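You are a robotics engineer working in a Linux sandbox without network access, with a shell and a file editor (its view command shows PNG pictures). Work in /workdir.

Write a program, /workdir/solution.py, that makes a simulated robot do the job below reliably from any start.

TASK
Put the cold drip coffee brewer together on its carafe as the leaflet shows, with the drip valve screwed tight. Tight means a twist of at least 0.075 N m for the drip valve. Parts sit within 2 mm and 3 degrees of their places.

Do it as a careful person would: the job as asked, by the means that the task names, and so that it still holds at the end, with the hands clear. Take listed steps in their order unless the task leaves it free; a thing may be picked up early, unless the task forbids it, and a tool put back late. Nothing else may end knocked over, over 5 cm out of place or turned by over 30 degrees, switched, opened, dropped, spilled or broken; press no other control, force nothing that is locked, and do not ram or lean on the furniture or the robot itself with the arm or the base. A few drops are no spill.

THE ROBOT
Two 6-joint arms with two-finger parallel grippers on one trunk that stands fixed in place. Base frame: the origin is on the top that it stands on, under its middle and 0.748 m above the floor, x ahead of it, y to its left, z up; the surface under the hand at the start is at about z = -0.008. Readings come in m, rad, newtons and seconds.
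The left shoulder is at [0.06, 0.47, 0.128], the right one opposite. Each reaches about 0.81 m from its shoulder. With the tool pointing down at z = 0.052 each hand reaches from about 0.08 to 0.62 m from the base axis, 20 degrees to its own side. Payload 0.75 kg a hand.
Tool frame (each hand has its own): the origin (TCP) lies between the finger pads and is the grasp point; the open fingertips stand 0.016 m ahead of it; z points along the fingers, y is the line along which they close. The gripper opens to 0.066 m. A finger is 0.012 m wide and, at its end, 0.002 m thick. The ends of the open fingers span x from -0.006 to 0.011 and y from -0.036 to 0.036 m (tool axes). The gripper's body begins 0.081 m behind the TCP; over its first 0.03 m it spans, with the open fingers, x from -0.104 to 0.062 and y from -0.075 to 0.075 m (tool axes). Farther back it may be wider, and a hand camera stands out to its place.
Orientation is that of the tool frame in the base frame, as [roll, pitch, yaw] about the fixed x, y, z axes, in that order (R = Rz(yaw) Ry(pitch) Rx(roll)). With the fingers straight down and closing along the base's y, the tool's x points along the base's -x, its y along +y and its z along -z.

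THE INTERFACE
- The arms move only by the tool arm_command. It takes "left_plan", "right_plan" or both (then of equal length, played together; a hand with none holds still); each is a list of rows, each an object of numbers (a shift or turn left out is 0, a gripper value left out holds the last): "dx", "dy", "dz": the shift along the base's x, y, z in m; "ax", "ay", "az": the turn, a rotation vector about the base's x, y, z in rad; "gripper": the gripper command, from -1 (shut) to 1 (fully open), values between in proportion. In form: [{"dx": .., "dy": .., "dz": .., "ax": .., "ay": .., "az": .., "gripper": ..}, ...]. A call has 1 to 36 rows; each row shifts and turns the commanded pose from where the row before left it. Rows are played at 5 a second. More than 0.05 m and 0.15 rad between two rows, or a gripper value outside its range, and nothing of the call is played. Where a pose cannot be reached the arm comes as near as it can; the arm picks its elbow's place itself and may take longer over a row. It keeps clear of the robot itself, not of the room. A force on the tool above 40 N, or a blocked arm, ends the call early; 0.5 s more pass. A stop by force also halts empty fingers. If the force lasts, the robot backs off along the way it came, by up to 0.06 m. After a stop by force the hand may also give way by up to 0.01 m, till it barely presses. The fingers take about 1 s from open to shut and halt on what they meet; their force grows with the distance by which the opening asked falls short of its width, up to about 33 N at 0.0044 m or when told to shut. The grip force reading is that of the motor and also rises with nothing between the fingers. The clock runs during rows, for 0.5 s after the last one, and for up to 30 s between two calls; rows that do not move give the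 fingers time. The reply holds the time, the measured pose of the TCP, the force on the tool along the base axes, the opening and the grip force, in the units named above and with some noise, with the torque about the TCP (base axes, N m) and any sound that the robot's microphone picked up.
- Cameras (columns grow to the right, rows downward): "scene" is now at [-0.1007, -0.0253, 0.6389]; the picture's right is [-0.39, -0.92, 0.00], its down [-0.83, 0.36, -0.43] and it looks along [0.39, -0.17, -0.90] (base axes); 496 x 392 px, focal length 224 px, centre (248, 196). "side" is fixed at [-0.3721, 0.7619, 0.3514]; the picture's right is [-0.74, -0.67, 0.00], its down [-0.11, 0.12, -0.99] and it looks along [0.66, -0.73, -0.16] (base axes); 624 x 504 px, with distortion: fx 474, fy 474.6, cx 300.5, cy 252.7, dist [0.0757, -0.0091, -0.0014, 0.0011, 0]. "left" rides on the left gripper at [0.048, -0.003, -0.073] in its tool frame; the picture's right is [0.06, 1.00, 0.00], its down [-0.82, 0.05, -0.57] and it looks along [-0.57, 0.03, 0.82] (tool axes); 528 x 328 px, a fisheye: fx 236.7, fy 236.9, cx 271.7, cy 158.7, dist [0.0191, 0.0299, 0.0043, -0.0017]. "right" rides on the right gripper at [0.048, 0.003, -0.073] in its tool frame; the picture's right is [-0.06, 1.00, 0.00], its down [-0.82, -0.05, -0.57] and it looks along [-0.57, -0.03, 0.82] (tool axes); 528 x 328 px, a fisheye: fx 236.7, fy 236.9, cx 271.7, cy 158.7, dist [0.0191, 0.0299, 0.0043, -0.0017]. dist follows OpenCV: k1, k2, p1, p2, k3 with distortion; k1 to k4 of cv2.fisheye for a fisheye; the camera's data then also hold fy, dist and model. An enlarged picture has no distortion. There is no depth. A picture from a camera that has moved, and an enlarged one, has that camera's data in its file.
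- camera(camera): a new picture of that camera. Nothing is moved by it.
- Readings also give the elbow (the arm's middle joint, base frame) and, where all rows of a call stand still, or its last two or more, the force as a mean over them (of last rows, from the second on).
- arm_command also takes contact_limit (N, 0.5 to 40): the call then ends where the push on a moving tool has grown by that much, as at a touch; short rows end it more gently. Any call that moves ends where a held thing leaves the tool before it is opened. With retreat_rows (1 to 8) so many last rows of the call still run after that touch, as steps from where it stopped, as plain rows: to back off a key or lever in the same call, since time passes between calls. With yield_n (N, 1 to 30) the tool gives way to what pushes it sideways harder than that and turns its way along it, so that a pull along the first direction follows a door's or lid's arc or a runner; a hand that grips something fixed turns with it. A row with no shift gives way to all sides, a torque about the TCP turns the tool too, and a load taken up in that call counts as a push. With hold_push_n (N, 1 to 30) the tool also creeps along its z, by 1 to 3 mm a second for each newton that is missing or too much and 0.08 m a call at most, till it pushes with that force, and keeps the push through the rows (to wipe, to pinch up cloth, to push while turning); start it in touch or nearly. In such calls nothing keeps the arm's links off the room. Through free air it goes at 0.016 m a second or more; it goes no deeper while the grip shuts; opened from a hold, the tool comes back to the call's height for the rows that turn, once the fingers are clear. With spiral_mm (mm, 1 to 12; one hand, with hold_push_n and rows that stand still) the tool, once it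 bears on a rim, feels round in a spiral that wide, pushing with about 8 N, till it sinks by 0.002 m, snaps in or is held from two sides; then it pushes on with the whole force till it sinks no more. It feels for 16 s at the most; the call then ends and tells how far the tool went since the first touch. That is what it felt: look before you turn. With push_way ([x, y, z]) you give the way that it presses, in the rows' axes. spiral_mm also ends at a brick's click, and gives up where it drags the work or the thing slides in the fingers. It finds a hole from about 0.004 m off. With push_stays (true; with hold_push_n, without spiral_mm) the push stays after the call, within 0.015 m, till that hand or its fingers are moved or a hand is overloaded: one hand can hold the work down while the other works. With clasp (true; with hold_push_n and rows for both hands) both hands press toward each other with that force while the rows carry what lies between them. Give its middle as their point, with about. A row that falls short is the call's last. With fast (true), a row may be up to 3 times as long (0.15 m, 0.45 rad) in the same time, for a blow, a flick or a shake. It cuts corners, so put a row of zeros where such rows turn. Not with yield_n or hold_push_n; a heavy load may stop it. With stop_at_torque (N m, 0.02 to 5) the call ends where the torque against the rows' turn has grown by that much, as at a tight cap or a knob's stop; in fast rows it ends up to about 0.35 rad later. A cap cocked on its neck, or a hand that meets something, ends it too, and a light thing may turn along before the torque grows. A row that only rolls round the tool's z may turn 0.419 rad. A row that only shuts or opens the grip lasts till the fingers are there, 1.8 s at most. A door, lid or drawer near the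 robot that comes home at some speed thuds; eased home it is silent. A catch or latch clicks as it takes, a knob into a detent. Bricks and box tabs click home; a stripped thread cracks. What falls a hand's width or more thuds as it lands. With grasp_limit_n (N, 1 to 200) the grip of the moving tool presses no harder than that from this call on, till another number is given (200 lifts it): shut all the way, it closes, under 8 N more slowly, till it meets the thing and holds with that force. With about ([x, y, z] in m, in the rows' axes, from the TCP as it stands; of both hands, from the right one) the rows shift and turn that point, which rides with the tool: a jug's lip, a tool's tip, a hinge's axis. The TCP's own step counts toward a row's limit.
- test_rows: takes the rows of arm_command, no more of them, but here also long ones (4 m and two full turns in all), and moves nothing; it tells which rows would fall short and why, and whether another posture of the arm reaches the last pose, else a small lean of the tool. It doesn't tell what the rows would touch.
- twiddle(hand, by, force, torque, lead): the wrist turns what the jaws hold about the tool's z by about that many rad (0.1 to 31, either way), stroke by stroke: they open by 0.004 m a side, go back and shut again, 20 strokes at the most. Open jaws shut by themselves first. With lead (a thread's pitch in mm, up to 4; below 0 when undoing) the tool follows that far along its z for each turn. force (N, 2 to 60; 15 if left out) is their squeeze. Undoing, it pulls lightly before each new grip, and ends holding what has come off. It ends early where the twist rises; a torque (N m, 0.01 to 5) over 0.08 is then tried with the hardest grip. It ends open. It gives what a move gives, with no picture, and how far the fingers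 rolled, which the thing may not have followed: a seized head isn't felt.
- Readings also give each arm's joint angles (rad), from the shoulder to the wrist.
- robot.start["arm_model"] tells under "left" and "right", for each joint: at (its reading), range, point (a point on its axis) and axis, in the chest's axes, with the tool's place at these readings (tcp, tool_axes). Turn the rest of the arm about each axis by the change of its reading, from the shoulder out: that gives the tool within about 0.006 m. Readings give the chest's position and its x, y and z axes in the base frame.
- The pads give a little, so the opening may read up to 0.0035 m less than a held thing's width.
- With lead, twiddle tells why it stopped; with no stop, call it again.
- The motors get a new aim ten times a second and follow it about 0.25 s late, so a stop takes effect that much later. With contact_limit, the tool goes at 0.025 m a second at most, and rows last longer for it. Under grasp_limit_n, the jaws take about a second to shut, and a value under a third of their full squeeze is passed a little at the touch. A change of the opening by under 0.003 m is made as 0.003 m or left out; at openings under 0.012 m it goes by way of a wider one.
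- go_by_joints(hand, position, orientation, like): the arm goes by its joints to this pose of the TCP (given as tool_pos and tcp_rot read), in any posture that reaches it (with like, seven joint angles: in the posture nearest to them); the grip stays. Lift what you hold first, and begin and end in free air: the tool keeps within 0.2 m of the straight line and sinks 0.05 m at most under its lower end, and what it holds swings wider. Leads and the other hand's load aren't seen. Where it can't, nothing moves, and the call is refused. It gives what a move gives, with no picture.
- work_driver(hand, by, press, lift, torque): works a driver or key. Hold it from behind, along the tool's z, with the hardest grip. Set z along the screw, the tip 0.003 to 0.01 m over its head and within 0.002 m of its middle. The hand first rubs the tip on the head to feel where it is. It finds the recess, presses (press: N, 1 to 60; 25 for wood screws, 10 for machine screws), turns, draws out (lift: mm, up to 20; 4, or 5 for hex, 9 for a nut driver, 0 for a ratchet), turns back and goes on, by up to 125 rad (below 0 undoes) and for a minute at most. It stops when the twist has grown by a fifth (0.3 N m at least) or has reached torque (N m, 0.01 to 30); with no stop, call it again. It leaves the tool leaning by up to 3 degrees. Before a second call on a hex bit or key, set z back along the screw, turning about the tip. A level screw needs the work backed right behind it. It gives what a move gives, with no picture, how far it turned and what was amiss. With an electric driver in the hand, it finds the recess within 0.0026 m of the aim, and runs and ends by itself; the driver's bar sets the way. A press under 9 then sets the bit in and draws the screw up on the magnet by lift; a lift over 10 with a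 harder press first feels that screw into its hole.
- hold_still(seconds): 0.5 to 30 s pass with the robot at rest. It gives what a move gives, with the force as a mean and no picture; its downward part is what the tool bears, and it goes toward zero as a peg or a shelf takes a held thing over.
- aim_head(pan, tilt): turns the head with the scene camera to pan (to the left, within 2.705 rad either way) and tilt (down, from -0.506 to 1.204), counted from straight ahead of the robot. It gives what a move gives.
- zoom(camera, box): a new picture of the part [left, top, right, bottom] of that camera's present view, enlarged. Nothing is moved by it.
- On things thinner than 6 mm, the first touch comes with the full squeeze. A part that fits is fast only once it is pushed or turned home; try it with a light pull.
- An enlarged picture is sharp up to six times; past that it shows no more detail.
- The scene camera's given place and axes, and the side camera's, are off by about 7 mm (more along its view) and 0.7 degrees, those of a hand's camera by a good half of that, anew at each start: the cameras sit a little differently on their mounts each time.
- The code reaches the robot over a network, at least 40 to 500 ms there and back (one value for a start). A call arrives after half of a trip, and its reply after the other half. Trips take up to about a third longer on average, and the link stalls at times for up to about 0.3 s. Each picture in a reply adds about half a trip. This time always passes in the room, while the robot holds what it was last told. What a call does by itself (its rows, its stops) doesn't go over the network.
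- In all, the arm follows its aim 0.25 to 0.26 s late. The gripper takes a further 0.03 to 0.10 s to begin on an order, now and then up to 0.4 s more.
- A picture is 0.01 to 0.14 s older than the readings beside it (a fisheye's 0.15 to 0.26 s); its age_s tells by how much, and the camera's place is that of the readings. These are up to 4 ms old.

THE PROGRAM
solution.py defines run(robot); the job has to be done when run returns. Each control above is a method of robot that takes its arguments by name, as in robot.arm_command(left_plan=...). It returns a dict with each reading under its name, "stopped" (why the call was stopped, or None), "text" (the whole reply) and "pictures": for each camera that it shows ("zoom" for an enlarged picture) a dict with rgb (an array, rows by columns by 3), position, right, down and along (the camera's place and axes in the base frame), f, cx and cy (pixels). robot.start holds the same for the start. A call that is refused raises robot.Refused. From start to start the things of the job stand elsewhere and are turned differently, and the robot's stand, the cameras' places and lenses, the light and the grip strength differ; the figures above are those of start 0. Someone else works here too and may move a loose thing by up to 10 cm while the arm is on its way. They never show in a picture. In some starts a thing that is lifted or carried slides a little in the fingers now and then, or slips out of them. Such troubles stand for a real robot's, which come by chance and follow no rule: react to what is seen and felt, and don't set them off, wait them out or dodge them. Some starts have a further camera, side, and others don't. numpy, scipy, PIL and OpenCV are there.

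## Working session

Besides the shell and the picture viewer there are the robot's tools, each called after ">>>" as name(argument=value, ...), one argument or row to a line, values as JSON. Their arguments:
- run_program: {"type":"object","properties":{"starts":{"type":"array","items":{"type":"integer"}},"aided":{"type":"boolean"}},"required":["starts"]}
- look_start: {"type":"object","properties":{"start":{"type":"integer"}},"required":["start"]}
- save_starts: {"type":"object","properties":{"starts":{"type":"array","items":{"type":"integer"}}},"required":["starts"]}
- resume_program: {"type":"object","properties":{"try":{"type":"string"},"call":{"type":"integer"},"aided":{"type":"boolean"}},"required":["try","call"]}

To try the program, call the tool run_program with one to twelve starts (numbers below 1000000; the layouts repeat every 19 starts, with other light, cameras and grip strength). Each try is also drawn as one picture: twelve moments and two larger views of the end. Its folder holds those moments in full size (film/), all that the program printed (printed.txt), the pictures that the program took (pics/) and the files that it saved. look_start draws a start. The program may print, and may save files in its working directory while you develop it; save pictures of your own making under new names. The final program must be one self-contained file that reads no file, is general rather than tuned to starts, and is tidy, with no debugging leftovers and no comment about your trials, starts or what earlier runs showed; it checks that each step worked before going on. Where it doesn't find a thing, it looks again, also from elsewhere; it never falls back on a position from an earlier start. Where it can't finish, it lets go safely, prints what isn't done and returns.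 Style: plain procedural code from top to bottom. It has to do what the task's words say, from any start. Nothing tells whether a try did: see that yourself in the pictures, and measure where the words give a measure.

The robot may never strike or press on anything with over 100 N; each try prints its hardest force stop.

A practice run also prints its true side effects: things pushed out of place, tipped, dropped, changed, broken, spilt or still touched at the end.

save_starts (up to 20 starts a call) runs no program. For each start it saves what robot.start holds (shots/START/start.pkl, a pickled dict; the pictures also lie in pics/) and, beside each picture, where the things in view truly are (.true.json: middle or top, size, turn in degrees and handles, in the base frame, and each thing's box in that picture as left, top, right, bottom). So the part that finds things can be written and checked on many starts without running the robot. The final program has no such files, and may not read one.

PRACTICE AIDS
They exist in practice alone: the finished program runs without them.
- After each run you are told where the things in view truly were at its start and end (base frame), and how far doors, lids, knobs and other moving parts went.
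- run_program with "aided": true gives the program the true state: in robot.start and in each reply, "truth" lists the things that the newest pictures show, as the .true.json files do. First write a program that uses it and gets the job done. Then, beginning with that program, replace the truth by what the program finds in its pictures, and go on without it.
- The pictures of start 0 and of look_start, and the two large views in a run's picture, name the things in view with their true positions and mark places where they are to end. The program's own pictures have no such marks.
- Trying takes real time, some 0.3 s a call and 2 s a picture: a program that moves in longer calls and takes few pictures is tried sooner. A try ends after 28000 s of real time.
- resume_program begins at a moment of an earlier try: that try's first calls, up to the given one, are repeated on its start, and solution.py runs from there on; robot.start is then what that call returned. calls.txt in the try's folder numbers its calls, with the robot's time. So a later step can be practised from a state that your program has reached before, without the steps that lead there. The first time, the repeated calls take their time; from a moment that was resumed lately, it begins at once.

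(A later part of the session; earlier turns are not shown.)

```bash
cd /workdir; cat src/a_base.py src/b_vision.py
```

```text
"""Puts the cold drip brewer together on its carafe and screws the drip valve tight.

Every part is a body of revolution, so it is found by fitting its outline to the edges in a picture.
One Kalman filter holds the places of the parts and the errors of the arms and cameras.
"""
from types import SimpleNamespace

import cv2
import numpy as np
from numpy.linalg import inv, norm, solve
from scipy.spatial import ConvexHull
from scipy.spatial.transform import Rotation

MM = 0.001
UP = np.array([0.0, 0.0, 1.0])

# ---------------------------------------------------------------- the parts (mm)

# Cross-sections as (radius, height). Solid ones hide what lies behind them, glass does not.
SOLID = {
    "collar": [[(24.15, 0), (30.4, 0), (32.2, 1.8), (32.2, 9), (41, 9), (41, 22), (40, 23), (32.85, 23),
                (31.65, 21.8), (31.65, 14), (25.15, 14), (24.15, 13), (24.15, 0)]],
    "lid": [[(3.8, 0), (25.9, 0), (27.3, 1.4), (27.3, 6.9), (31, 6.9), (31, 11.9), (30, 13), (12, 13),
             (12, 25), (11, 26), (5.5, 26), (3.8, 24), (3.8, 0)]],
    "basket": [[(0, 0), (21.4, 0), (23.35, 1.9), (23.35, 40), (27, 40), (27, 42.1), (23.35, 42.1),
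                (23.35, 52), (21.25, 52), (20.3, 50.9), (20.3, 3), (0, 3)]],
    "tank": [[(4, 33.4), (7, 33.4), (7, 50.1), (5.65, 50.1), (4, 47.6), (4, 33.4)],
             [(31.01, 2.2), (31.1, 2.2), (31.1, 12.1), (31.01, 12.1), (31.01, 2.2)]],
    "spreader": [[(0, 0), (18.5, 0), (19.7, 1.2), (19.7, 6), (24.5, 6), (24.5, 17), (21.4, 17), (21.4, 8),
                  (0, 8)]],
    "stand": [[(0, 0), (28, 0), (28, 12), (10.95, 12), (10.95, 45), (0, 45)]],
    "valve": [[(0, 0), (2, 0), (3, 2), (3, 85), (9, 85), (10.55, 85.7), (11, 87), (11, 101.2),
               (10.35, 102.3), (8.9, 103), (0, 103)]],
    "filter": [[(0, 0), (18.5, 0), (19.6, 0.9), (19.6, 2.9), (1.95, 2.9), (1.95, 28.5), (6, 29), (6.5, 29.8),
                (6.5, 38.6), (6.2, 39.5), (5, 40), (0, 40)]],
    "carafe": [],
}
GLASS = {
    "carafe": [[(0, 0), (38, 0), (43, 5.6), (43, 51.2), (36, 69), (36, 84.2), (34.5, 85), (33, 84.2),
                (33, 68.5), (39.9, 50.9), (39.9, 8.6), (0, 8.6)]],
    "tank": [[(31, 12.01), (31, 106), (27.85, 106)], [(31, 93.5)], [(31, 92)], [(27.85, 36.1)]],
}
# Corners (section, index) so gentle that they show only on the silhouette.
GENTLE = {
    "carafe": [(0, i) for i in (2, 3, 4, 8, 9)],
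    "filter": [(0, i) for i in range(5, 11)],
    "valve": [(0, i) for i in range(4, 10)],
    "tank": [(0, 0), (2, 0)],
    "stand": [(0, 3)],
    "basket": [(0, 4)],
}
SECTIONS = {name: [np.array(s) * MM for s in SOLID[name] + GLASS.get(name, [])] for name in SOLID}
RADIUS = {name: np.vstack(SECTIONS[name])[:, 0].max() for name in SOLID}
HEIGHT = {name: np.vstack(SECTIONS[name])[:, 1].max() for name in SOLID}

# The leaflet's steps: what each part sits on, and how high its foot lies above that part's foot.
STEPS = {
    "collar": ("carafe", 76.5), "basket": ("collar", -26), "filter": ("basket", 3), "spreader": ("basket", 46),
    "tank": ("collar", 14), "lid": ("tank", 99), "valve": ("tank", 44),
}
VALVE_IN_STAND = 3.7
# The two corners of its cross-section on which a part lies when it has toppled.
TOPPLED = {"basket": ((23.35, 1.9), (27, 40)), "filter": ((19.6, 2.9), (6.5, 38.6)), "tank": ((31.1, 12.1), (31, 106)),
           "valve": ((3, 2), (11, 87))}
TIGHT = 0.075   # N m

# The share of a part's outline that has to lie on edges for the head's camera to be sure of it.
SURE = {"collar": 0.62, "lid": 0.66, "basket": 0.64, "tank": 0.6, "spreader": 0.74, "stand": 0.7, "valve": 0.75,
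        "filter": 0.72, "carafe": 0.54}

# How a part is held: distance of the grip from its axis (a wall is pinched where the part is too wide),
# height of the fingertips, width between them, and how much wider they open to let go.
GRIPS = {
    "carafe": (34.5, 75, 3, 16), "collar": (32.6, 6.5, 17, 14), "basket": (0, 44.3, 46.7, 6),
    "filter": (0, 33.5, 13, 4.2), "spreader": (0, 7, 49, 10), "tank": (0, 86, 62, 8), "lid": (0, 15.5, 24, 14),
    "valve": (0, 88, 22, 14),
}

# ---------------------------------------------------------------- the robot (m)

SHOULDER = {"left": np.array([0.06, 0.47, 0.1278]), "right": np.array([0.06, -0.47, 0.1278])}
UPPER_ARM, UPPER_LEAN, FOREARM, HAND = 0.3059, 0.1962, 0.3, 0.1998
WRIST_REACH, LINK_RADIUS = 0.582, 0.04
JOINT_LOW = np.array([-2.9, -1.7, 0.1, -1.4, -1.7, -2.85])
JOINT_HIGH = np.array([2.9, 1.18, 3.0, 1.4, 2.13, 2.85])
FULL_GAP = 0.066
STROKE = 2.75                           # how far the wrist rolls to either side when screwing
STIFFNESS = 120                         # of the shoulder and the elbow, N m / rad
TIPS = np.array([0.004, 0.0, 0.016])    # the point between the fingertips, in the tool frame
HAND_VIEW = [150, 0, 390, 150]          # the part of a hand camera's view that shows the work
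# Upright cylinders (x, y, radius, top) around the head's pole and the arms' feet.
OWN_BODY = [(0, 0, 0.055, 0.06), (0, 0, 0.035, 0.16), (-0.035, 0, 0.035, 1), (0.06, 0.47, 0.075, 0.18),
            (0.06, -0.47, 0.075, 0.18)]


class GiveUp(Exception):
    """The job cannot be finished."""


    """A step did not work and has to be tried anew."""


# ---------------------------------------------------------------- frames and kinematics

def rot(vector):
    return cv2.Rodrigues(np.array(vector, float))[0]


def frame(shift=(0, 0, 0), turn=(0, 0, 0)):
    pose = np.eye(4)
    pose[:3, :3] = turn if np.ndim(turn) == 2 else rot(turn)
    pose[:3, 3] = shift
    return pose


def apply(pose, points):
    return points @ pose[:3, :3].T + pose[:3, 3]


def nudged(pose, step):
    """The pose shifted and turned about its own origin by six numbers."""
    return frame(pose[:3, 3] + step[:3], rot(step[3:]) @ pose[:3, :3])


def step_between(start, end):
    turn = Rotation.from_matrix(end[:3, :3] @ start[:3, :3].T).as_rotvec()
    return np.r_[end[:3, 3] - start[:3, 3], turn]


def raised(pose, by):
    return frame(UP * by) @ pose


def tilt_of(pose):
    return np.arccos(np.clip(pose[2, 2], -1, 1))


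def elbow_of(hand, q):
    return SHOULDER[hand] + rot([0, 0, q[0]]) @ rot([0, q[1] + UPPER_LEAN, 0])[:, 2] * UPPER_ARM


def forward(hand, q):
    forearm = rot([0, 0, q[0]]) @ rot([0, q[1] + q[2], 0])
    tool = forearm @ rot([0, 0, q[3]]) @ rot([0, q[4], 0]) @ rot([0, 0, q[5]])
    return frame(elbow_of(hand, q) + forearm[:, 2] * FOREARM + tool[:, 2] * HAND, tool)


def wrist_of(hand, pose):
    return pose[:3, 3] - pose[:3, 2] * HAND - SHOULDER[hand]


def inverse(hand, pose):
    wrist = wrist_of(hand, pose)
    waist = np.arctan2(wrist[1], wrist[0])
    bend = np.arccos(min(1, (wrist @ wrist - UPPER_ARM ** 2 - FOREARM ** 2) / (2 * UPPER_ARM * FOREARM)))
    upper = np.arctan2(norm(wrist[:2]), wrist[2])
    upper -= np.arctan2(FOREARM * np.sin(bend), UPPER_ARM + FOREARM * np.cos(bend))
    rest = (rot([0, 0, waist]) @ rot([0, upper + bend, 0])).T @ pose[:3, :3]
    return np.array([waist, upper - UPPER_LEAN, bend + UPPER_LEAN, np.arctan2(rest[1, 2], rest[0, 2]),
                     tilt_of(rest), np.arctan2(rest[2, 1], -rest[2, 0])])


# ---------------------------------------------------------------- what the robot believes

NOWHERE = frame([-9, 0, 0])


def new_world(robot):
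    """All that is known: the filter's state, what rests on what, and the last readings."""
    w = SimpleNamespace(robot=robot, slot={}, arms={}, random=np.random.default_rng(0), overview=None, places=[])
    w.spread = {"table": [0.01], "scene": [0.008] * 3 + [0.014] * 3}
    for hand in SHOULDER:
        w.spread[hand, "joints"] = [0.04, 0.025, 0.025, 0.08, 0.04, 0.04]
        w.spread[hand, "sag"] = [0.01, 0.01]
        w.spread[hand, "base"] = [0.007] * 3 + [0.015, 0.015, 0]
        w.spread[hand, "tool"] = [0.003] * 3 + [0.005] * 3
        w.spread[hand, "wander"] = [0.0008] * 3 + [0.003] * 3
        w.spread[hand, "camera"] = [0.004] * 3 + [0.005] * 3
        arm = w.arms[hand] = SimpleNamespace(held=None, way=np.ones(6, int))
        arm.lag = np.array([[-2, 4, -12, -2, -2, -2], [2, 11, 0, 2, 2, 2]]) * 0.001
    size = 0
    for key, spread in {**w.spread, **{name: [0] * 6 for name in SOLID}}.items():
        w.slot[key] = slice(size, size + len(spread))
        size += len(spread)
    w.mean, w.cov = np.zeros(size), np.zeros((size, size))
    w.rests = {name: ("table", NOWHERE) for name in SOLID}
    start_afresh(w)
    rest_on(w, "valve", "stand", frame(UP * VALVE_IN_STAND * MM), doubt(1.5, 0.5, 0.015))
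    take_readings(w, robot.start)
    for hand, arm in w.arms.items():
        arm.order, arm.last_look = arm.q, arm.q
        arm.mount = inv(forward(hand, arm.q)) @ given_camera(robot.start["pictures"][hand])
    return w


def take_readings(w, reply):
    for hand, arm in w.arms.items():
        turn = Rotation.from_euler("xyz", reply[hand + "_tcp_rot"]).as_matrix()
        arm.q = inverse(hand, frame(reply[hand + "_tool_pos"], turn))
        arm.posture = reply[hand + "_joint angles"]
        arm.gap = reply[hand + "_finger_gap"]
        arm.twist = -turn[:, 2] @ reply[hand + "_wrist_torque"]


def given_camera(picture):
    axes = np.array([picture["right"], picture["down"], picture["along"]]).T
    return frame(picture["position"], Rotation.from_matrix(axes).as_matrix())


def loosen(w, key, spread, keep=1.0):
    """Keeps that share of what is known about an entry of the state, and adds new doubt to it."""
    slot = w.slot[key]
    w.mean[slot] *= keep
    w.cov[slot] *= keep
    w.cov[:, slot] *= keep
    w.cov[slot, slot] += np.diag(np.square(spread))


def doubt(sideways, along, tilt, spin=0):
    return [sideways * MM, sideways * MM, along * MM, tilt, tilt, spin]


def play_in_hand(name, mm):
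    """How a part may move between the fingers. The valve's lean hardly shows in a picture, so it is allowed little."""
    return doubt(mm, 1.4 * mm, mm * (0.008 if name == "valve" else 0.028))


def rest_on(w, name, parent, pose, spread):
    """From now on the part goes with its parent (table, part or hand), in whose frame it has this pose."""
    w.rests[name] = (parent, pose)
    loosen(w, name, spread, keep=0)


def lose_sight_of(w, name):
    rest_on(w, name, "table", NOWHERE, doubt(0, 0, 0))
    w.surveyed = False


def start_afresh(w):
    """Forgets where the things stand and what was learnt about the arms and cameras."""
    for key, spread in w.spread.items():
        loosen(w, key, spread, keep=0)
    for name in on_table(w):
        lose_sight_of(w, name)
    for arm in w.arms.values():
        arm.known = False


def lost(w):
    return [name for name in on_table(w) if w.rests[name][1][0, 3] == NOWHERE[0, 3]]


def true_tool(w, hand, q, state=None):
    """Where the tool really is when the motors read q."""
    state = w.mean if state is None else state
    joints, sag, base, tool, wander = (state[w.slot[hand, k]] for k in ("joints", "sag", "base", "tool", "wander"))
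    forearm_load = 0.5 * np.sin(q[1] + q[2])
    q = q + joints + [0, sag[0] * (0.9 * np.sin(q[1] + UPPER_LEAN) + forearm_load), sag[1] * forearm_load, 0, 0, 0]
    stand = nudged(frame(SHOULDER[hand]), base) @ frame(-SHOULDER[hand])
    return nudged(stand @ forward(hand, q), wander) @ frame(tool[:3], tool[3:])


def joints_for(w, hand, pose):
    """What the motors must read for the tool really to be at this pose."""
    aim = pose
    for _ in range(5):
        q = inverse(hand, aim)
        aim = pose @ inv(true_tool(w, hand, q)) @ forward(hand, q)
    return inverse(hand, aim)


def pose_of(w, name, state=None):
    """The pose of the table, a tool or a part in the base frame.

    A part's error is a shift of its top and a turn about it, in the table's axes or else in its own.
    """
    state = w.mean if state is None else state
    if name == "table":
        return frame(UP * state[w.slot["table"]])
    if name in w.arms:
        return true_tool(w, name, w.arms[name].q, state)
    parent, pose = w.rests[name]
    top, error = UP * HEIGHT[name], state[w.slot[name]]
    at_top = nudged(pose @ frame(top), error) if parent == "table" else pose @ nudged(frame(top), error)
    return pose_of(w, parent, state) @ at_top @ frame(-top)


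def camera_of(w, view, state=None):
    state = w.mean if state is None else state
    if view.camera == "scene":
        return view.given @ nudged(np.eye(4), state[w.slot["scene"]])
    mount = nudged(w.arms[view.camera].mount, state[w.slot[view.camera, "camera"]])
    return pose_of(w, view.camera, state) @ mount


def pile(w, name):
    """The part and all that rests on it."""
    return [name] + [above for child, (parent, _) in w.rests.items() if parent == name for above in pile(w, child)]


def on_table(w):
    return [name for name in SOLID if w.rests[name][0] == "table"]


def is_toppled(w, name):
    """Whether the part lies on its side, or is held as it was picked up from there."""
    return abs(w.rests[name][1][2, 2]) < np.cos(0.7)


# ---------------------------------------------------------------- outlines

WHITE = 353   # the level in a view from which on the camera is blinded


def make_view(camera, picture, gap=None):
    image = cv2.GaussianBlur(np.sqrt(picture["rgb"].astype(np.float32) + 10) * 22, (0, 0), 0.8)
    grey = image.mean(2, keepdims=True)
    return SimpleNamespace(camera=camera, given=given_camera(picture), image=grey + (image - grey) * 2.5, gap=gap,
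                           f=picture["f"], centre=np.array([picture["cx"], picture["cy"]]) - 0.5, maps={})


def project(view, points):
    return view.centre + view.f * points[..., :2] / np.maximum(points[..., 2:], 0.005)


def shares(count):
    """Evenly spaced numbers between 0 and 1, four for each of so many pieces."""
    return (np.arange(count * 4) + 0.5).reshape(count, 4) / (count * 4)


def around(radius, angle, height):
    return np.stack(np.broadcast_arrays(radius * np.cos(angle), radius * np.sin(angle), height), -1)


def part_outline(name, eye):
    """Short pieces of the part's rims and silhouette as seen from eye, and a point just outside each."""
    pieces, probes = [], []
    distance, bearing = norm(eye[:2]) + 1e-9, np.arctan2(eye[1], eye[0])
    fine = np.clip(0.2 / norm(eye - UP * HEIGHT[name]), 1, 2)
    for k, section in enumerate(SECTIONS[name]):
        sides = np.diff(section, axis=0)
        lengths = norm(sides, axis=1)
        outward = np.c_[sides[:, 1], -sides[:, 0]] / lengths[:, None]
        closed = len(section) > 2 and np.array_equal(section[0], section[-1])
        for i, (r, z) in enumerate(section[:len(section) - closed]):
            if r == 0 or (i and lengths[i - 1] < 0.3 * MM):
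                continue
            angles = bearing + 2 * np.pi * shares(int(min(fine * max(800 * r, 10 * fine), 28)))
            if (k, i) in GENTLE.get(name, []):
                sight = np.broadcast_arrays(distance * np.cos(angles.mean(1) - bearing) - r, eye[2] - z)
                angles = angles[((outward[[i - 1, i]] @ sight).prod(0) < 0) & (i > 0)]
            near = [outward[j] for j in (i - 1, i) if (j >= 0 or closed) and j < len(sides)]
            probe = section[i] + 0.05 * MM * sum(near)
            pieces.append(around(r, angles, z))
            probes.append(around(probe[0], angles.mean(1), probe[1]))
        for (r, z), side, length, (out, up) in zip(section, sides, lengths, outward):
            grazing = out * r + up * (z - eye[2])
            if abs(out) < 0.3 or length < 2.5 * MM or abs(grazing) > 0.98 * abs(out) * distance:
                continue
            along = shares(int(np.ceil(fine * length / 0.0053)))
            for angle in bearing + np.arccos(grazing / (out * distance)) * np.array([1, -1]):
                pieces.append(around(r + along * side[0], angle, z + along * side[1]))
                probes.append(pieces[-1].mean(1) + 0.1 * MM * around(out, angle, up))
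    return np.concatenate(pieces), np.concatenate(probes)


def both_fingers(points, gap):
    """Points given in mm from a finger's pad, in the tool frame for either finger."""
    points = np.array(points) * MM + [0, gap / 2, 0]
    return [points, points * [1, -1, 1]]


def finger_outline(gap):
    edges = [((15.2, 15.5, -14), (9.1, 3, 16), 8), ((9.1, 0, 16), (-0.35, 0, 16), 4), ((-0.35, 0, 16), (-11.3, 3, -14), 8)]
    pieces = [a + np.subtract(b, a) * (0.08 + 0.84 * shares(count))[..., None] for a, b, count in edges]
    return np.concatenate(both_fingers(np.concatenate(pieces), gap))


def behind_fingers(gap, eye, points):
    """Which of the points a finger hides from the eye, all in the tool frame."""
    wedge = [(x, y, 16) for x in (-0.4, 9.1) for y in (0, 3)] + [(x, y, -52) for x in (-25.5, 23) for y in (6.9, 31)]
    knuckle = [(x, y, z) for x, z in ((20, -36), (28.5, -42), (31, -50), (-25, -55)) for y in (6, 30)]
    hidden = np.zeros(len(points), bool)
    for corners in both_fingers(wedge, gap) + both_fingers(knuckle, gap):
        faces = ConvexHull(corners).equations
        near, far = (p @ faces[:, :3].T + faces[:, 3] - 0.8 * MM for p in (eye, points))
        crossing = near / (near - far + 1e-12)
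        hidden |= np.where(far < near, crossing, 0).max(1) < np.where(far > near, crossing, 1).min(1)
    return hidden


def hidden_by(name, eye, points):
    """Which of the points the part hides from the eye, all in the part's frame."""
    hidden, sight = np.zeros(len(points), bool), eye - points
    flat, level = points[:, :2], sight[:, :2]
    with np.errstate(all="ignore"):
        for section in SECTIONS[name][:len(SOLID[name])]:
            for (r0, z0), (r1, z1) in zip(section[:-1], section[1:]):
                if z0 == z1:
                    t = (z0 - points[:, 2]) / sight[:, 2]
                    r = norm(flat + t[:, None] * level, axis=1)
                    hidden |= (t > 0) & (t < 1) & ((r - r0) * (r - r1) < 0)
                    continue
                slope = (r1 - r0) / (z1 - z0)
                r, dr = r0 + slope * (points[:, 2] - z0), slope * sight[:, 2]
                a, b, c = (level ** 2).sum(1) - dr ** 2, (flat * level).sum(1) - r * dr, (flat ** 2).sum(1) - r ** 2
                t = (-b + np.sqrt(b * b - a * c) * [[1], [-1]]) / a
                z = points[:, 2] + t * sight[:, 2]
                hidden |= ((t > 0) & (t < 1) & ((z - z0) * (z - z1) < 0)).any(0)
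    return hidden


def visible_outline(view, name, poses):
    """The pieces of a thing's outline that the view shows, given all poses in the camera's frame."""
    if name in SHOULDER:
        return apply(poses[name], finger_outline(view.gap))
    pieces, probes = (apply(poses[name], points) for points in part_outline(name, inv(poses[name])[:3, 3]))
    pixels, size = project(view, pieces), np.array(view.image.shape[1::-1])
    shown = ((pixels > 3) & (pixels < size - 4)).all((1, 2)) & (norm(pixels[:, 0] - pixels[:, -1], axis=1) > 0.7)
    if view.camera in poses:
        back = inv(poses[view.camera])
        ends = apply(back, pieces[shown][:, [0, 3]].reshape(-1, 3))
        shown[shown] = ~behind_fingers(view.gap, back[:3, 3], ends).reshape(-1, 2).any(1)
    for other, pose in poses.items():
        if other in SOLID and shown.any():
            middle = apply(pose, UP * HEIGHT[other] / 2)
            passing = norm(np.cross(probes[shown], middle), axis=1) / norm(probes[shown], axis=1)
            if passing.min() < np.hypot(RADIUS[other], HEIGHT[other] / 2):
                back = inv(pose)
                shown[shown] = ~hidden_by(other, back[:3, 3], apply(back, probes[shown]))
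    return pieces[shown]


# ---------------------------------------------------------------- fitting outlines to edges

def normals_of(pixels):
    tangent = np.gradient(pixels, axis=1)
    tangent /= norm(tangent, axis=2, keepdims=True) + 1e-9
    return tangent[..., ::-1] * [1, -1]


def edge_map(view, shrink):
    """Strength and direction of the edges in the shrunken view, as vectors at twice their angle."""
    if shrink not in view.maps:
        small = cv2.resize(view.image, None, fx=1 / shrink, fy=1 / shrink, interpolation=cv2.INTER_AREA)
        small = cv2.GaussianBlur(small, (0, 0), 0.6)
        dx, dy = cv2.Sobel(small, -1, 1, 0) / 8, cv2.Sobel(small, -1, 0, 1) / 8
        xx, yy, xy = (dx * dx).sum(2), (dy * dy).sum(2), (dx * dy).sum(2)
        strongest = cv2.dilate(xx + yy, np.ones((3, 3))) + 25
        view.maps[shrink] = cv2.GaussianBlur(np.dstack([xx - yy, 2 * xy]) / strongest[..., None], (0, 0), 1)
    return view.maps[shrink]


def rough_scores(view, pieces, moves):
    """How well the pieces lie along edges of their own direction, after each of the moves."""
    shrink = max(1, round(view.f * MM / pieces[..., 2].mean()))
    nx, ny = normals_of(project(view, pieces[:, [0, 3]]))[:, 0].T
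    at = (project(view, pieces.mean(1) + moves) + 0.5) / shrink - 0.5
    found = cv2.remap(edge_map(view, shrink), at.astype(np.float32), None, cv2.INTER_LINEAR)
    return (found[..., 0] @ (nx * nx - ny * ny) + found[..., 1] @ (2 * nx * ny)) / len(pieces)


def edges_across(view, pixels, reach):
    """Offset and strength (0 to 1) of the edges that run beside each piece."""
    steps = np.arange(-reach - 1, reach + 1.01, 0.5)
    at = (pixels[:, :, None] + normals_of(pixels)[:, :, None] * steps[:, None]).reshape(-1, len(steps), 2)
    colours = cv2.remap(view.image, at.astype(np.float32), None, cv2.INTER_CUBIC, borderMode=cv2.BORDER_REPLICATE)
    colours = colours.reshape(len(pixels), 4, len(steps), 3).mean(1)
    slope = norm(colours[:, 2:] - colours[:, :-2], axis=2)
    before, here, after = slope[:, :-2], slope[:, 1:-1], slope[:, 2:]
    offset = steps[2:-2] + 0.25 * np.clip((before - after) / np.minimum(before + after - 2 * here, -1e-6), -1, 1)
    return offset, ((here > before) & (here >= after)) * here ** 2 / (here ** 2 + 16)


def outline_and_motion(view, names, poses):
    """The visible pieces of these things, and how their middles move with the things' six numbers each."""
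    pieces, motion = [], []
    for i, name in enumerate(names):
        pieces.append(visible_outline(view, name, poses))
        lever = pieces[-1].mean(1) - poses[name][:3, 3]
        motion.append(np.zeros((len(lever), 3, 6 * len(names))))
        motion[-1][:, :, 6 * i:6 * i + 3] = np.eye(3)
        motion[-1][:, :, 6 * i + 3:6 * i + 6] = np.cross(lever[:, None], np.eye(3))
    return np.concatenate(pieces), np.concatenate(motion)


def search(w, view, names, poses, prior):
    """A few different corrections, likely under the prior, that bring the outlines near to edges."""
    pieces, motion = outline_and_motion(view, names, poses)
    some = w.random.permutation(len(pieces))[:140]
    pieces, motion = pieces[some], motion[some].reshape(-1, len(prior))
    root = np.linalg.cholesky(prior)
    modes = np.linalg.svd(motion @ root, full_matrices=False)[2][:6] @ root.T

    def moves(trials):
        return (trials @ (modes @ motion.T)).reshape(-1, len(pieces), 3)

    def rated(trials):
        return rough_scores(view, pieces, moves(trials)).reshape(trials.shape[:-1]) - 0.002 * (trials ** 2).sum(-1)

    trials = 1.3 * w.random.standard_normal((6000, 6))
    best = trials[np.argsort(-rated(trials))[:40]]
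    for scale in (0.5, 0.3, 0.15):
        trials = best[:, None] + np.linspace(0, scale, 40)[:, None] * w.random.standard_normal((40, 40, 6))
        best = trials[np.arange(40), rated(trials).argmax(1)]
    chosen = []
    for trial in best[np.argsort(-rated(best))]:
        if all(norm(moves(trial - other), axis=2).mean() > 0.004 for other in chosen):
            chosen.append(trial)
    return chosen[:4] @ modes


def refine(view, names, poses, prior, change):
    """Draws the outlines onto the nearest edges. Gives the score, the correction and the edges' information.

    A piece in white glare, where no edge can show, scores as much as it would by chance.
    """
    widest = max(1.5, 1.5 * MM * view.f / max(poses[names[0]][2, 3], 0.1))
    for width in [*np.geomspace(widest, 1, 5), 1, 1]:
        now = {**poses, **{name: nudged(poses[name], step) for name, step in zip(names, change.reshape(-1, 6))}}
        pieces, motion = outline_and_motion(view, names, now)
        if len(pieces) < 12:
            return 0.0, change, None
        pixels, middle = project(view, pieces), pieces.mean(1)
        across = normals_of(pixels).mean(1) * view.f / middle[:, 2:]
        flow = np.einsum("pi,pij->pj", np.c_[across, -(across * middle[:, :2]).sum(1) / middle[:, 2]], motion)
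        offset, strength = edges_across(view, pixels, np.ceil(3 * width + 1))
        step = np.zeros(len(change))
        for _ in range(12):
            weight = strength * np.exp(-0.5 * ((offset - (flow @ step)[:, None]) / width) ** 2)
            trust = 1 / (weight.sum(1) + 0.3) / width ** 2
            information = flow.T @ (flow * (trust * weight.sum(1))[:, None])
            pull = flow.T @ (trust * (weight * offset).sum(1))
            step = solve(prior @ information + np.eye(len(step)), prior @ pull - change)
        change = change + step
    glare = cv2.remap(view.image, pixels.astype(np.float32), None, cv2.INTER_LINEAR).min((1, 2)) > WHITE
    return np.maximum(weight.max(1), 0.3 * glare).mean(), change, information


def poses_in(w, view, names, state=None):
    eye = inv(camera_of(w, view, state))
    return {name: eye @ pose_of(w, name, state) for name in names}


def expectation(w, view, names, state):
    """The things' poses in the camera's frame, their derivative by the state, and their covariance."""
    poses = np.array(list(poses_in(w, view, names, state).values()))
    slope = np.zeros((6 * len(names), len(state)))
    for i in np.flatnonzero(np.diag(w.cov)):
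        other = state.copy()
        other[i] += 1e-6
        moved = np.array(list(poses_in(w, view, names, other).values()))
        turn = moved[:, :3, :3] @ poses[:, :3, :3].transpose(0, 2, 1)
        slope[:, i] = np.c_[(moved - poses)[:, :3, 3], turn[:, [2, 0, 1], [1, 2, 0]]].ravel() * 1e6
    prior = slope @ w.cov @ slope.T
    for i, place in enumerate(poses[:, :3, 3]):
        prior[6 * i:6 * i + 3, 6 * i:6 * i + 3] += np.outer(place, place) * 0.003 ** 2 + np.eye(3) * 0.0001 ** 2
        prior[6 * i + 3:6 * i + 6, 6 * i + 3:6 * i + 6] += np.eye(3) * 0.004 ** 2
    return poses, slope, prior


def observe(w, view, names, enough=0.5):
    """Fits these things in the view and learns from it if they match.

    Gives the share of their outline that lies on edges, or None if too little of it can be seen.
    """
    poses = poses_in(w, view, [*w.rests, *w.arms])
    if sum(len(visible_outline(view, name, poses)) for name in names) < 25:
        return None
    prior = expectation(w, view, names, w.mean)[2]
    starts = [np.zeros(len(prior)), *search(w, view, names, poses, prior)]
    score, change, information = max((refine(view, names, poses, prior, s) for s in starts), key=lambda fit: fit[0])
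    if score >= enough:
        fitted = [nudged(poses[name], step) for name, step in zip(names, change.reshape(-1, 6))]
        pull, state = solve(prior, change), w.mean
        for _ in range(3):
            expected, slope, prior = expectation(w, view, names, state)
            miss = np.concatenate([step_between(a, b) for a, b in zip(expected, fitted)]) + slope @ (state - w.mean)
            gain = w.cov @ slope.T @ inv(np.eye(len(prior)) + information @ prior)
            state = w.mean + gain @ (information @ miss + pull)
        cov = w.cov - gain @ information @ slope @ w.cov
        w.mean, w.cov = state, (cov + cov.T) / 2
    return score


def track(w, view, name, enough, spread):
    """Observes a part with all on it. It is taken to have moved, by about that spread, if that fits clearly better."""
    before = w.mean.copy(), w.cov.copy()
    stayed = observe(w, view, pile(w, name), enough)
    if stayed is None:
        return None
    after, better = (w.mean, w.cov), max(enough, stayed + 0.04)
    w.mean, w.cov = before
    loosen(w, name, spread)
    moved = observe(w, view, pile(w, name), better)
    if moved < better:
        w.mean, w.cov = after
        return stayed
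    return moved
```

```bash
cd /workdir; cat src/c_motion.py src/d_survey.py
```

```text
# ---------------------------------------------------------------- moving

def take_command(w, hand):
    """Tells the arm to stay where it is, so that the pose from which its rows count is known exactly."""
    arm = w.arms[hand]
    arm.order = arm.q + lag_of(arm, arm.q).mean(0)
    pose = forward(hand, arm.order)
    turn = Rotation.from_matrix(pose[:3, :3]).as_euler("xyz")
    reply = w.robot.go_by_joints(hand=hand, position=pose[:3, 3].tolist(), orientation=turn.tolist(), like=arm.posture)
    take_readings(w, reply)


def command(w, hand, rows, **limits):
    """Plays the rows. Gives the reason if they were stopped."""
    reply = w.robot.arm_command(**{hand + "_plan": rows}, **limits)
    take_readings(w, reply)
    return reply["stopped"] or ("the arm fell short" if "hand out of reach" in reply["text"] else None)


def send(w, hand, orders, stride):
    arm, rows = w.arms[hand], []
    for order in orders:
        step = step_between(forward(hand, arm.order), forward(hand, order))
        count = int(max(norm(step[:3]) / stride, norm(step[3:]) / 0.145)) + 1
        rows += [dict(zip(("dx", "dy", "dz", "ax", "ay", "az"), (step / count).tolist()))] * count
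        arm.order = order
    rows.append({"dx": 0.0})
    for first in range(0, len(rows), 36):
        stopped = command(w, hand, rows[first:first + 36])
        if stopped:
            arm.order = arm.q
            raise Again(stopped)


def levers(q):
    """How far the wrist lies ahead of the shoulder and of the elbow, as entries for all six joints."""
    forearm = FOREARM * np.sin(q[1] + q[2])
    return np.array([0, UPPER_ARM * np.sin(q[1] + UPPER_LEAN) + forearm, forearm, 0, 0, 0])


def lag_of(arm, q):
    """How far the joints stay behind their orders, turning backward and forward. The shoulder's grows with reach."""
    return arm.lag + np.outer([-0.1, -0.04], [0, levers(q)[1], 0, 0, 0, 0])


def drive(w, hand, path, stride=0.035, free=True):
    """Takes the joints along a path of readings.

    The orders lead by the joints' lag, which is measured anew after each move through free air.
    """
    arm = w.arms[hand]
    orders, joints = [], np.arange(6)
    for last, q in zip([arm.q, *path], path):
        arm.way = np.where(abs(q - last) > 0.0012, q > last, arm.way)
        orders.append(q + lag_of(arm, q)[arm.way, joints])
    send(w, hand, orders, stride)
    if free:
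        arm.lag[arm.way, joints] += np.clip(0.7 * (path[-1] - arm.q), -0.01, 0.01)


def set_gap(w, hand, gap):
    if abs(w.arms[hand].gap - gap) > MM:
        command(w, hand, [{"gripper": float(np.clip(2 * gap / FULL_GAP - 1, -1, 1))}] * 2)


def settle(w, hand, pose, within=0.8 * MM):
    """Brings the tool to a pose near by, correcting until the readings agree."""
    for _ in range(5):
        drive(w, hand, line(w, hand, pose_of(w, hand), pose), stride=0.012)
        miss = step_between(pose_of(w, hand), pose)
        if norm(miss[:2]) < within and abs(miss[2]) < 3 * within and norm(miss[3:5]) < 10 * within:
            return


def within_reach(w, hand, pose):
    """The readings for a pose, with the tool leaning outward as far as the arm's length demands."""
    outward = (pose[:3, 3] - SHOULDER[hand]) * [1, 1, 0]
    for lean in np.arange(0, 1.3, 0.04):
        q = joints_for(w, hand, nudged(pose, np.r_[0, 0, 0, np.cross(outward, UP) * lean / norm(outward)]))
        if norm(wrist_of(hand, forward(hand, q))) < WRIST_REACH + 0.006 and q[4] < JOINT_HIGH[4] + 0.02:
            break
    return q


def reachable(hand, q):
    return norm(wrist_of(hand, forward(hand, q))) < WRIST_REACH and all(q > JOINT_LOW) and all(q < JOINT_HIGH)


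def line(w, hand, start, end):
    step = step_between(start, end)
    count = int(norm(step[:3]) / 0.025) + 1
    return [within_reach(w, hand, nudged(start, step * (i + 1) / count)) for i in range(count)]


def lift(w, hand, by):
    start = pose_of(w, hand)
    drive(w, hand, line(w, hand, start, raised(start, by)), stride=0.01)


def hand_points(w, hand, gap):
    """Points on the fingers, their rail, both camera housings and the held part, in the tool frame."""
    finger = [(x, 3 + 0.41 * back, 16 - back) for back in range(0, 70, 10) for x in (-0.37 * back, 2, 9 + 0.3 * back)]
    body = [(x, y, -68) for x in (-32, 0, 32) for y in range(-75, 76, 25)]
    body += [(x, y, z) for x, z in ((45, -64), (68, -70), (-60, -115), (-85, -105), (-106, -103)) for y in (-20, 20)]
    points = both_fingers(finger, gap) + [np.array(body) * MM]
    held = w.arms[hand].held
    if held:
        corners = np.vstack(SECTIONS[held])
        rings = around(corners[:, :1], np.linspace(0, 2 * np.pi, 12, endpoint=False), corners[:, 1:])
        points.append(apply(inv(pose_of(w, hand)) @ pose_of(w, held), rings.reshape(-1, 3)))
    return np.vstack(points)


def obstacles(w, but=()):
    """Upright cylinders (x, y, radius, top) around the parts and the robot itself."""
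    found = list(OWN_BODY)
    for name in (n for foot in on_table(w) for n in pile(w, foot) if n not in but):
        pose = pose_of(w, name)
        x, y, z = apply(pose, UP * HEIGHT[name] / 2)
        sine, cosine = np.sin(tilt_of(pose)), abs(pose[2, 2])
        found.append((x, y, RADIUS[name] + sine * HEIGHT[name] / 2, z + cosine * HEIGHT[name] / 2 + sine * RADIUS[name]))
    return np.array(found)


def clearance(points, cylinders):
    aside = norm(points[:, None, :2] - cylinders[:, :2], axis=2) - cylinders[:, 2]
    return np.maximum(aside, points[:, 2:] - cylinders[:, 3]).min()


def room_at(w, hand, q, points, cylinders):
    """The least distance of the arm and the hand's points from the cylinders, and of the hand's body from the table."""
    tool = true_tool(w, hand, q)
    wrist = apply(tool, -UP * HAND)
    links = np.vstack([np.linspace(elbow_of(hand, q), wrist, 12), np.linspace(wrist, apply(tool, -UP * 0.11), 4)])
    over_table = apply(tool, points[points[:, 2] < -0.05])[:, 2].min() - pose_of(w, "table")[2, 3]
    return min(clearance(apply(tool, points), cylinders), clearance(links, cylinders) - LINK_RADIUS, over_table)


def travel(w, hand, goal):
    """Goes up, across and down to a pose, over or around all that stands in the way."""
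    start = pose_of(w, hand)
    points = hand_points(w, hand, w.arms[hand].gap)
    cylinders = np.vstack([obstacles(w), [0, 0, 2, pose_of(w, "table")[2, 3]]])
    for height in np.arange(max(start[2, 3], goal[2, 3]), 0.45, 0.015):
        over_start, over_goal = raised(start, height - start[2, 3]), raised(goal, height - goal[2, 3])
        first, last = within_reach(w, hand, over_start), within_reach(w, hand, over_goal)
        count = int(max(norm((over_goal - over_start)[:3, 3]) / 0.03, abs(last - first).max() / 0.12)) + 2
        for swerve in (0, 0.15, -0.15):
            across = np.linspace(first, last, 2 * count + 1)
            across[:, 0] += swerve * np.sin(np.linspace(0, np.pi, len(across)))
            if all(room_at(w, hand, q, points, cylinders) > min(0.006 + 0.002 * count, 0.02) for q in across[1:]):
                path = [*line(w, hand, start, over_start), *across[2::2], *line(w, hand, over_goal, goal)]
                return drive(w, hand, path)
    raise Again("there is no free way")


def park(w, hand):
    pose = frame(SHOULDER[hand] + [0.19, 0, 0.17], [0, np.pi, 0])
    if norm(step_between(pose_of(w, hand), pose)[:3]) > 0.03:
        travel(w, hand, pose)


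def overhang(w, points):
    """How far the points lie outside the ground between the robot and the parts, where other things may stand."""
    ground = cv2.convexHull(np.array([SHOULDER["right"][:2], (0, 0), *w.places], np.float32))
    return np.array([-cv2.pointPolygonTest(ground, (x, y), True) for x, y, _ in points])


def best_choice(w, hand, choices, points, but):
    """Which of the choices, each a tool pose and the poses that lead to it, the arm reaches with most ease and room.

    After failures chance has a say, so that the same way is not tried again and again.
    """
    cylinders = obstacles(w, but)
    cylinders[:len(OWN_BODY), 2] += 0.02
    rated = []
    for index, poses in enumerate(choices):
        if any(norm(wrist_of(hand, pose)) > WRIST_REACH + 0.05 for pose in poses):
            continue
        joints = [joints_for(w, hand, pose) for pose in poses]
        if not all(reachable(hand, q) for q in joints):
            continue
        room, body = min(room_at(w, hand, q, points, cylinders) for q in joints), apply(poses[0], points)
        if room > 0.003 and max(overhang(w, body) - 0.5 * body[:, 2]) < 0.065 + 0.015 * w.failures:
            strain = max(norm(wrist_of(hand, poses[0])), 0.555) - 0.1 * tilt_of(poses[0]) + 0.001 * abs(joints[0][5])
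            risk = 0.15 * max(*overhang(w, body), 0.03) - min(room, 0.02)
            rated.append((strain + risk + 0.002 * w.failures * w.random.random(), index))
    return min(rated)[1] if rated else None


def lower(w, hand, goal, press=0.0):
    """Lowers the tool to a pose in small steps. Gives how far above it the tool was held up.

    The arm is soft, so asking for a few mm more than it can go presses with a few newtons only.
    """
    arm = w.arms[hand]
    ask = left = pose_of(w, hand)[2, 3] - goal[2, 3]
    while left > MM - press * (ask > -press) and left - ask < 0.006:
        ask = max(-press, ask - np.clip((ask + press) / 2.2, 0.002, 0.009)) if ask > -press else ask - 0.0015
        aim = joints_for(w, hand, raised(goal, ask))
        drive(w, hand, [aim], stride=0.005, free=False)
        left = pose_of(w, hand)[2, 3] - goal[2, 3]
        aside = joints_for(w, hand, raised(goal, max(left, ask))) - arm.q
        arm.lag[arm.way, np.arange(6)] += np.clip(0.5 * aside, -0.002, 0.002)
    return left


# ---------------------------------------------------------------- looking from the head

def take_overview(w, pan):
    """One sharp picture of the table, put together from enlarged tiles."""
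    w.robot.aim_head(pan=pan, tilt=1.04)
    height, width = w.robot.start["pictures"]["scene"]["rgb"].shape[:2]
    wide, high = width // 4, height // 4
    tiles = [[w.robot.zoom(camera="scene", box=[left, top, left + wide, top + high])["pictures"]["zoom"]
              for left in range(0, width, wide)] for top in range(high // 2, height - high, high)]
    rgb = np.vstack([np.hstack([tile["rgb"] for tile in row]) for row in tiles])
    return make_view("scene", {**tiles[0][0], "rgb": rgb})


def ways_to_lie(name):
    """The poses of a toppled part on the table, all round the compass."""
    (r0, z0), (r1, z1) = np.array(TOPPLED[name]) * MM
    fallen = frame(turn=[0, np.arctan2(z1 - z0, r1 - r0), 0]) @ frame([-(r0 + r1) / 2, 0, -(z0 + z1) / 2])
    return [frame(turn=UP * heading) @ fallen for heading in np.arange(0, 2 * np.pi, 0.01 / HEIGHT[name])]


def best_place(w, view, name, attitudes, patches, taken):
    """Searches patches of the table for the part, with what rests on it. Gives the best score and pose."""
    names = pile(w, name)
    group = {n: inv(pose_of(w, name)) @ pose_of(w, n) for n in names}
    table = inv(camera_of(w, view)) @ pose_of(w, "table")
    shifts = np.mgrid[-0.04:0.04:0.002, -0.04:0.04:0.002, 0:1].reshape(3, -1).T
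    rough = []
    for patch in patches:
        free = np.ones(len(shifts), bool)
        for other in taken:
            free &= norm((patch + shifts - pose_of(w, other)[:3, 3])[:, :2], axis=1) > RADIUS[other]
        for place in frame(patch) @ attitudes:
            pieces, _ = outline_and_motion(view, names, {n: table @ place @ group[n] for n in names})
            if len(pieces) >= 25:
                scores = free * rough_scores(view, pieces, (shifts @ table[:3, :3].T)[:, None])
                rough.append((scores.max(), frame(shifts[scores.argmax()]) @ place))
    prior = np.kron(np.ones((len(names),) * 2), np.diag(np.square(doubt(8, 8, 0))))
    prior += np.diag(np.square(doubt(1, 1, 0.015, 0.04 * tilt_of(attitudes[0])) * len(names)))
    fits = [(0.0, None)]
    for _, place in sorted(rough, key=lambda r: -r[0])[:4 + len(attitudes)]:
        poses = {n: table @ place @ group[n] for n in names}
        fits.append((refine(view, names, poses, prior, np.zeros(len(prior)))[0], place))
    return max(fits, key=lambda fit: fit[0])


def find(w, view, name, taken):
    """Searches a view for a part on the table, and tells whether it was found.

    One that got lost may have toppled. There are many ways to lie, so that takes a better match.
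    """
    patches = np.mgrid[0:0.57:0.08, -0.6:0.61:0.08, 0:1].reshape(3, -1).T
    score, pose = best_place(w, view, name, [np.eye(4)], patches, taken)
    if w.places and name in lost(w) and name in TOPPLED and score < SURE[name] + 0.08:
        lying = best_place(w, view, name, ways_to_lie(name), patches[overhang(w, patches) < 0.15], taken)
        if lying[0] > max(score, SURE[name] + 0.06):
            score, pose = lying
    if score >= SURE[name]:
        rest_on(w, name, "table", pose, doubt(30, 0.3, 0.003, 0.06 * tilt_of(pose)))
        observe(w, view, pile(w, name))
    return score >= SURE[name]


def views_of_table(w):
    """The table as the head sees it, then with the head turned, then from above through the right hand."""
    yield w.overview
    for pan in (-0.5, 0.4):
        yield take_overview(w, pan)
    for x, y in ((0.36, -0.4), (0.36, -0.2), (0.25, -0.08), (0.2, -0.3)):
        travel(w, "right", frame([x, y, 0.3], [0, np.pi - 0.2, 0]))
        yield hand_view(w, "right")


def survey(w):
    """Moves the arms out of the picture, checks where the parts are, and searches for those not there."""
    for hand in w.arms:
        park(w, hand)
    w.overview = take_overview(w, 0.0)
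    seen = [name for name in on_table(w) if (observe(w, w.overview, pile(w, name), SURE[name]) or 0) >= SURE[name]]
    for view in views_of_table(w):
        for name in on_table(w) if view is w.overview else lost(w):
            if name not in seen and find(w, view, name, seen):
                seen.append(name)
        if not lost(w):
            w.places += [pose_of(w, name)[:2, 3] for name in seen]
            w.surveyed = True
            return
    raise GiveUp(f"I cannot find the {lost(w)[0]}")


# ---------------------------------------------------------------- looking from a hand

def hand_view(w, hand):
    arm = w.arms[hand]
    view = make_view(hand, w.robot.zoom(camera=hand, box=HAND_VIEW)["pictures"]["zoom"], arm.gap)
    keep = np.exp(-0.02 - norm((arm.q - arm.last_look) * [1, 1, 1, 1, 1, 0.3]) / 0.6)
    loosen(w, (hand, "wander"), np.multiply(w.spread[hand, "wander"], np.sqrt(1 - keep ** 2)), keep)
    arm.last_look = arm.q
    if arm.held is None:
        observe(w, view, [hand], 0.7)
    return view


def get_to_know(w, hand):
    """Looks at several parts at once, from several sides, to learn the errors of an arm and its camera."""
    if w.arms[hand].known:
        return
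    places = sorted((pose_of(w, name)[:3, 3] - SHOULDER[hand] * [1, 1, 0] for name in on_table(w)), key=norm)
    middle, matches = np.mean(places[:5], axis=0), 0
    bearing = np.arctan2(middle[1], middle[0])
    for turn, height in ((0, 0.24), (0.8, 0.2), (-0.8, 0.17)):
        over = SHOULDER[hand] * [1, 1, 0] + around(np.clip(norm(middle), 0.3, 0.5), bearing, height)
        travel(w, hand, frame(over, UP * (bearing + turn)) @ frame([-0.05, 0, 0], [0, np.pi, 0]))
        matches += (observe(w, hand_view(w, hand), on_table(w), 0.52) or 0) >= 0.52
    if matches < 2:
        w.surveyed = False
        raise Again(f"the {hand} hand does not see the parts where the head saw them")
    w.arms[hand].known = True


def look(w, hand, wanted=None):
    """Looks at the held part and at the things on the table. The wanted one has to be about where it was."""
    view = hand_view(w, hand)
    held = w.arms[hand].held
    if held:
        loosen(w, held, doubt(0.2, 0.2, 0.003))
        score = track(w, view, held, SURE[held] - 0.15, play_in_hand(held, 3.3))
        if score is not None and score < SURE[held] - 0.15:
            raise Again(f"the {held} is not in the hand as it should be")
    if wanted:
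        loosen(w, wanted, doubt(0.5, 0, 0))
        if (track(w, view, wanted, SURE[wanted] - 0.1, doubt(6, 0, 0)) or 0) < SURE[wanted] - 0.1:
            lose_sight_of(w, wanted)
            raise Again(f"the {wanted} is not where it was")
    for name in on_table(w):
        if name != wanted:
            observe(w, view, pile(w, name), SURE[name])
```

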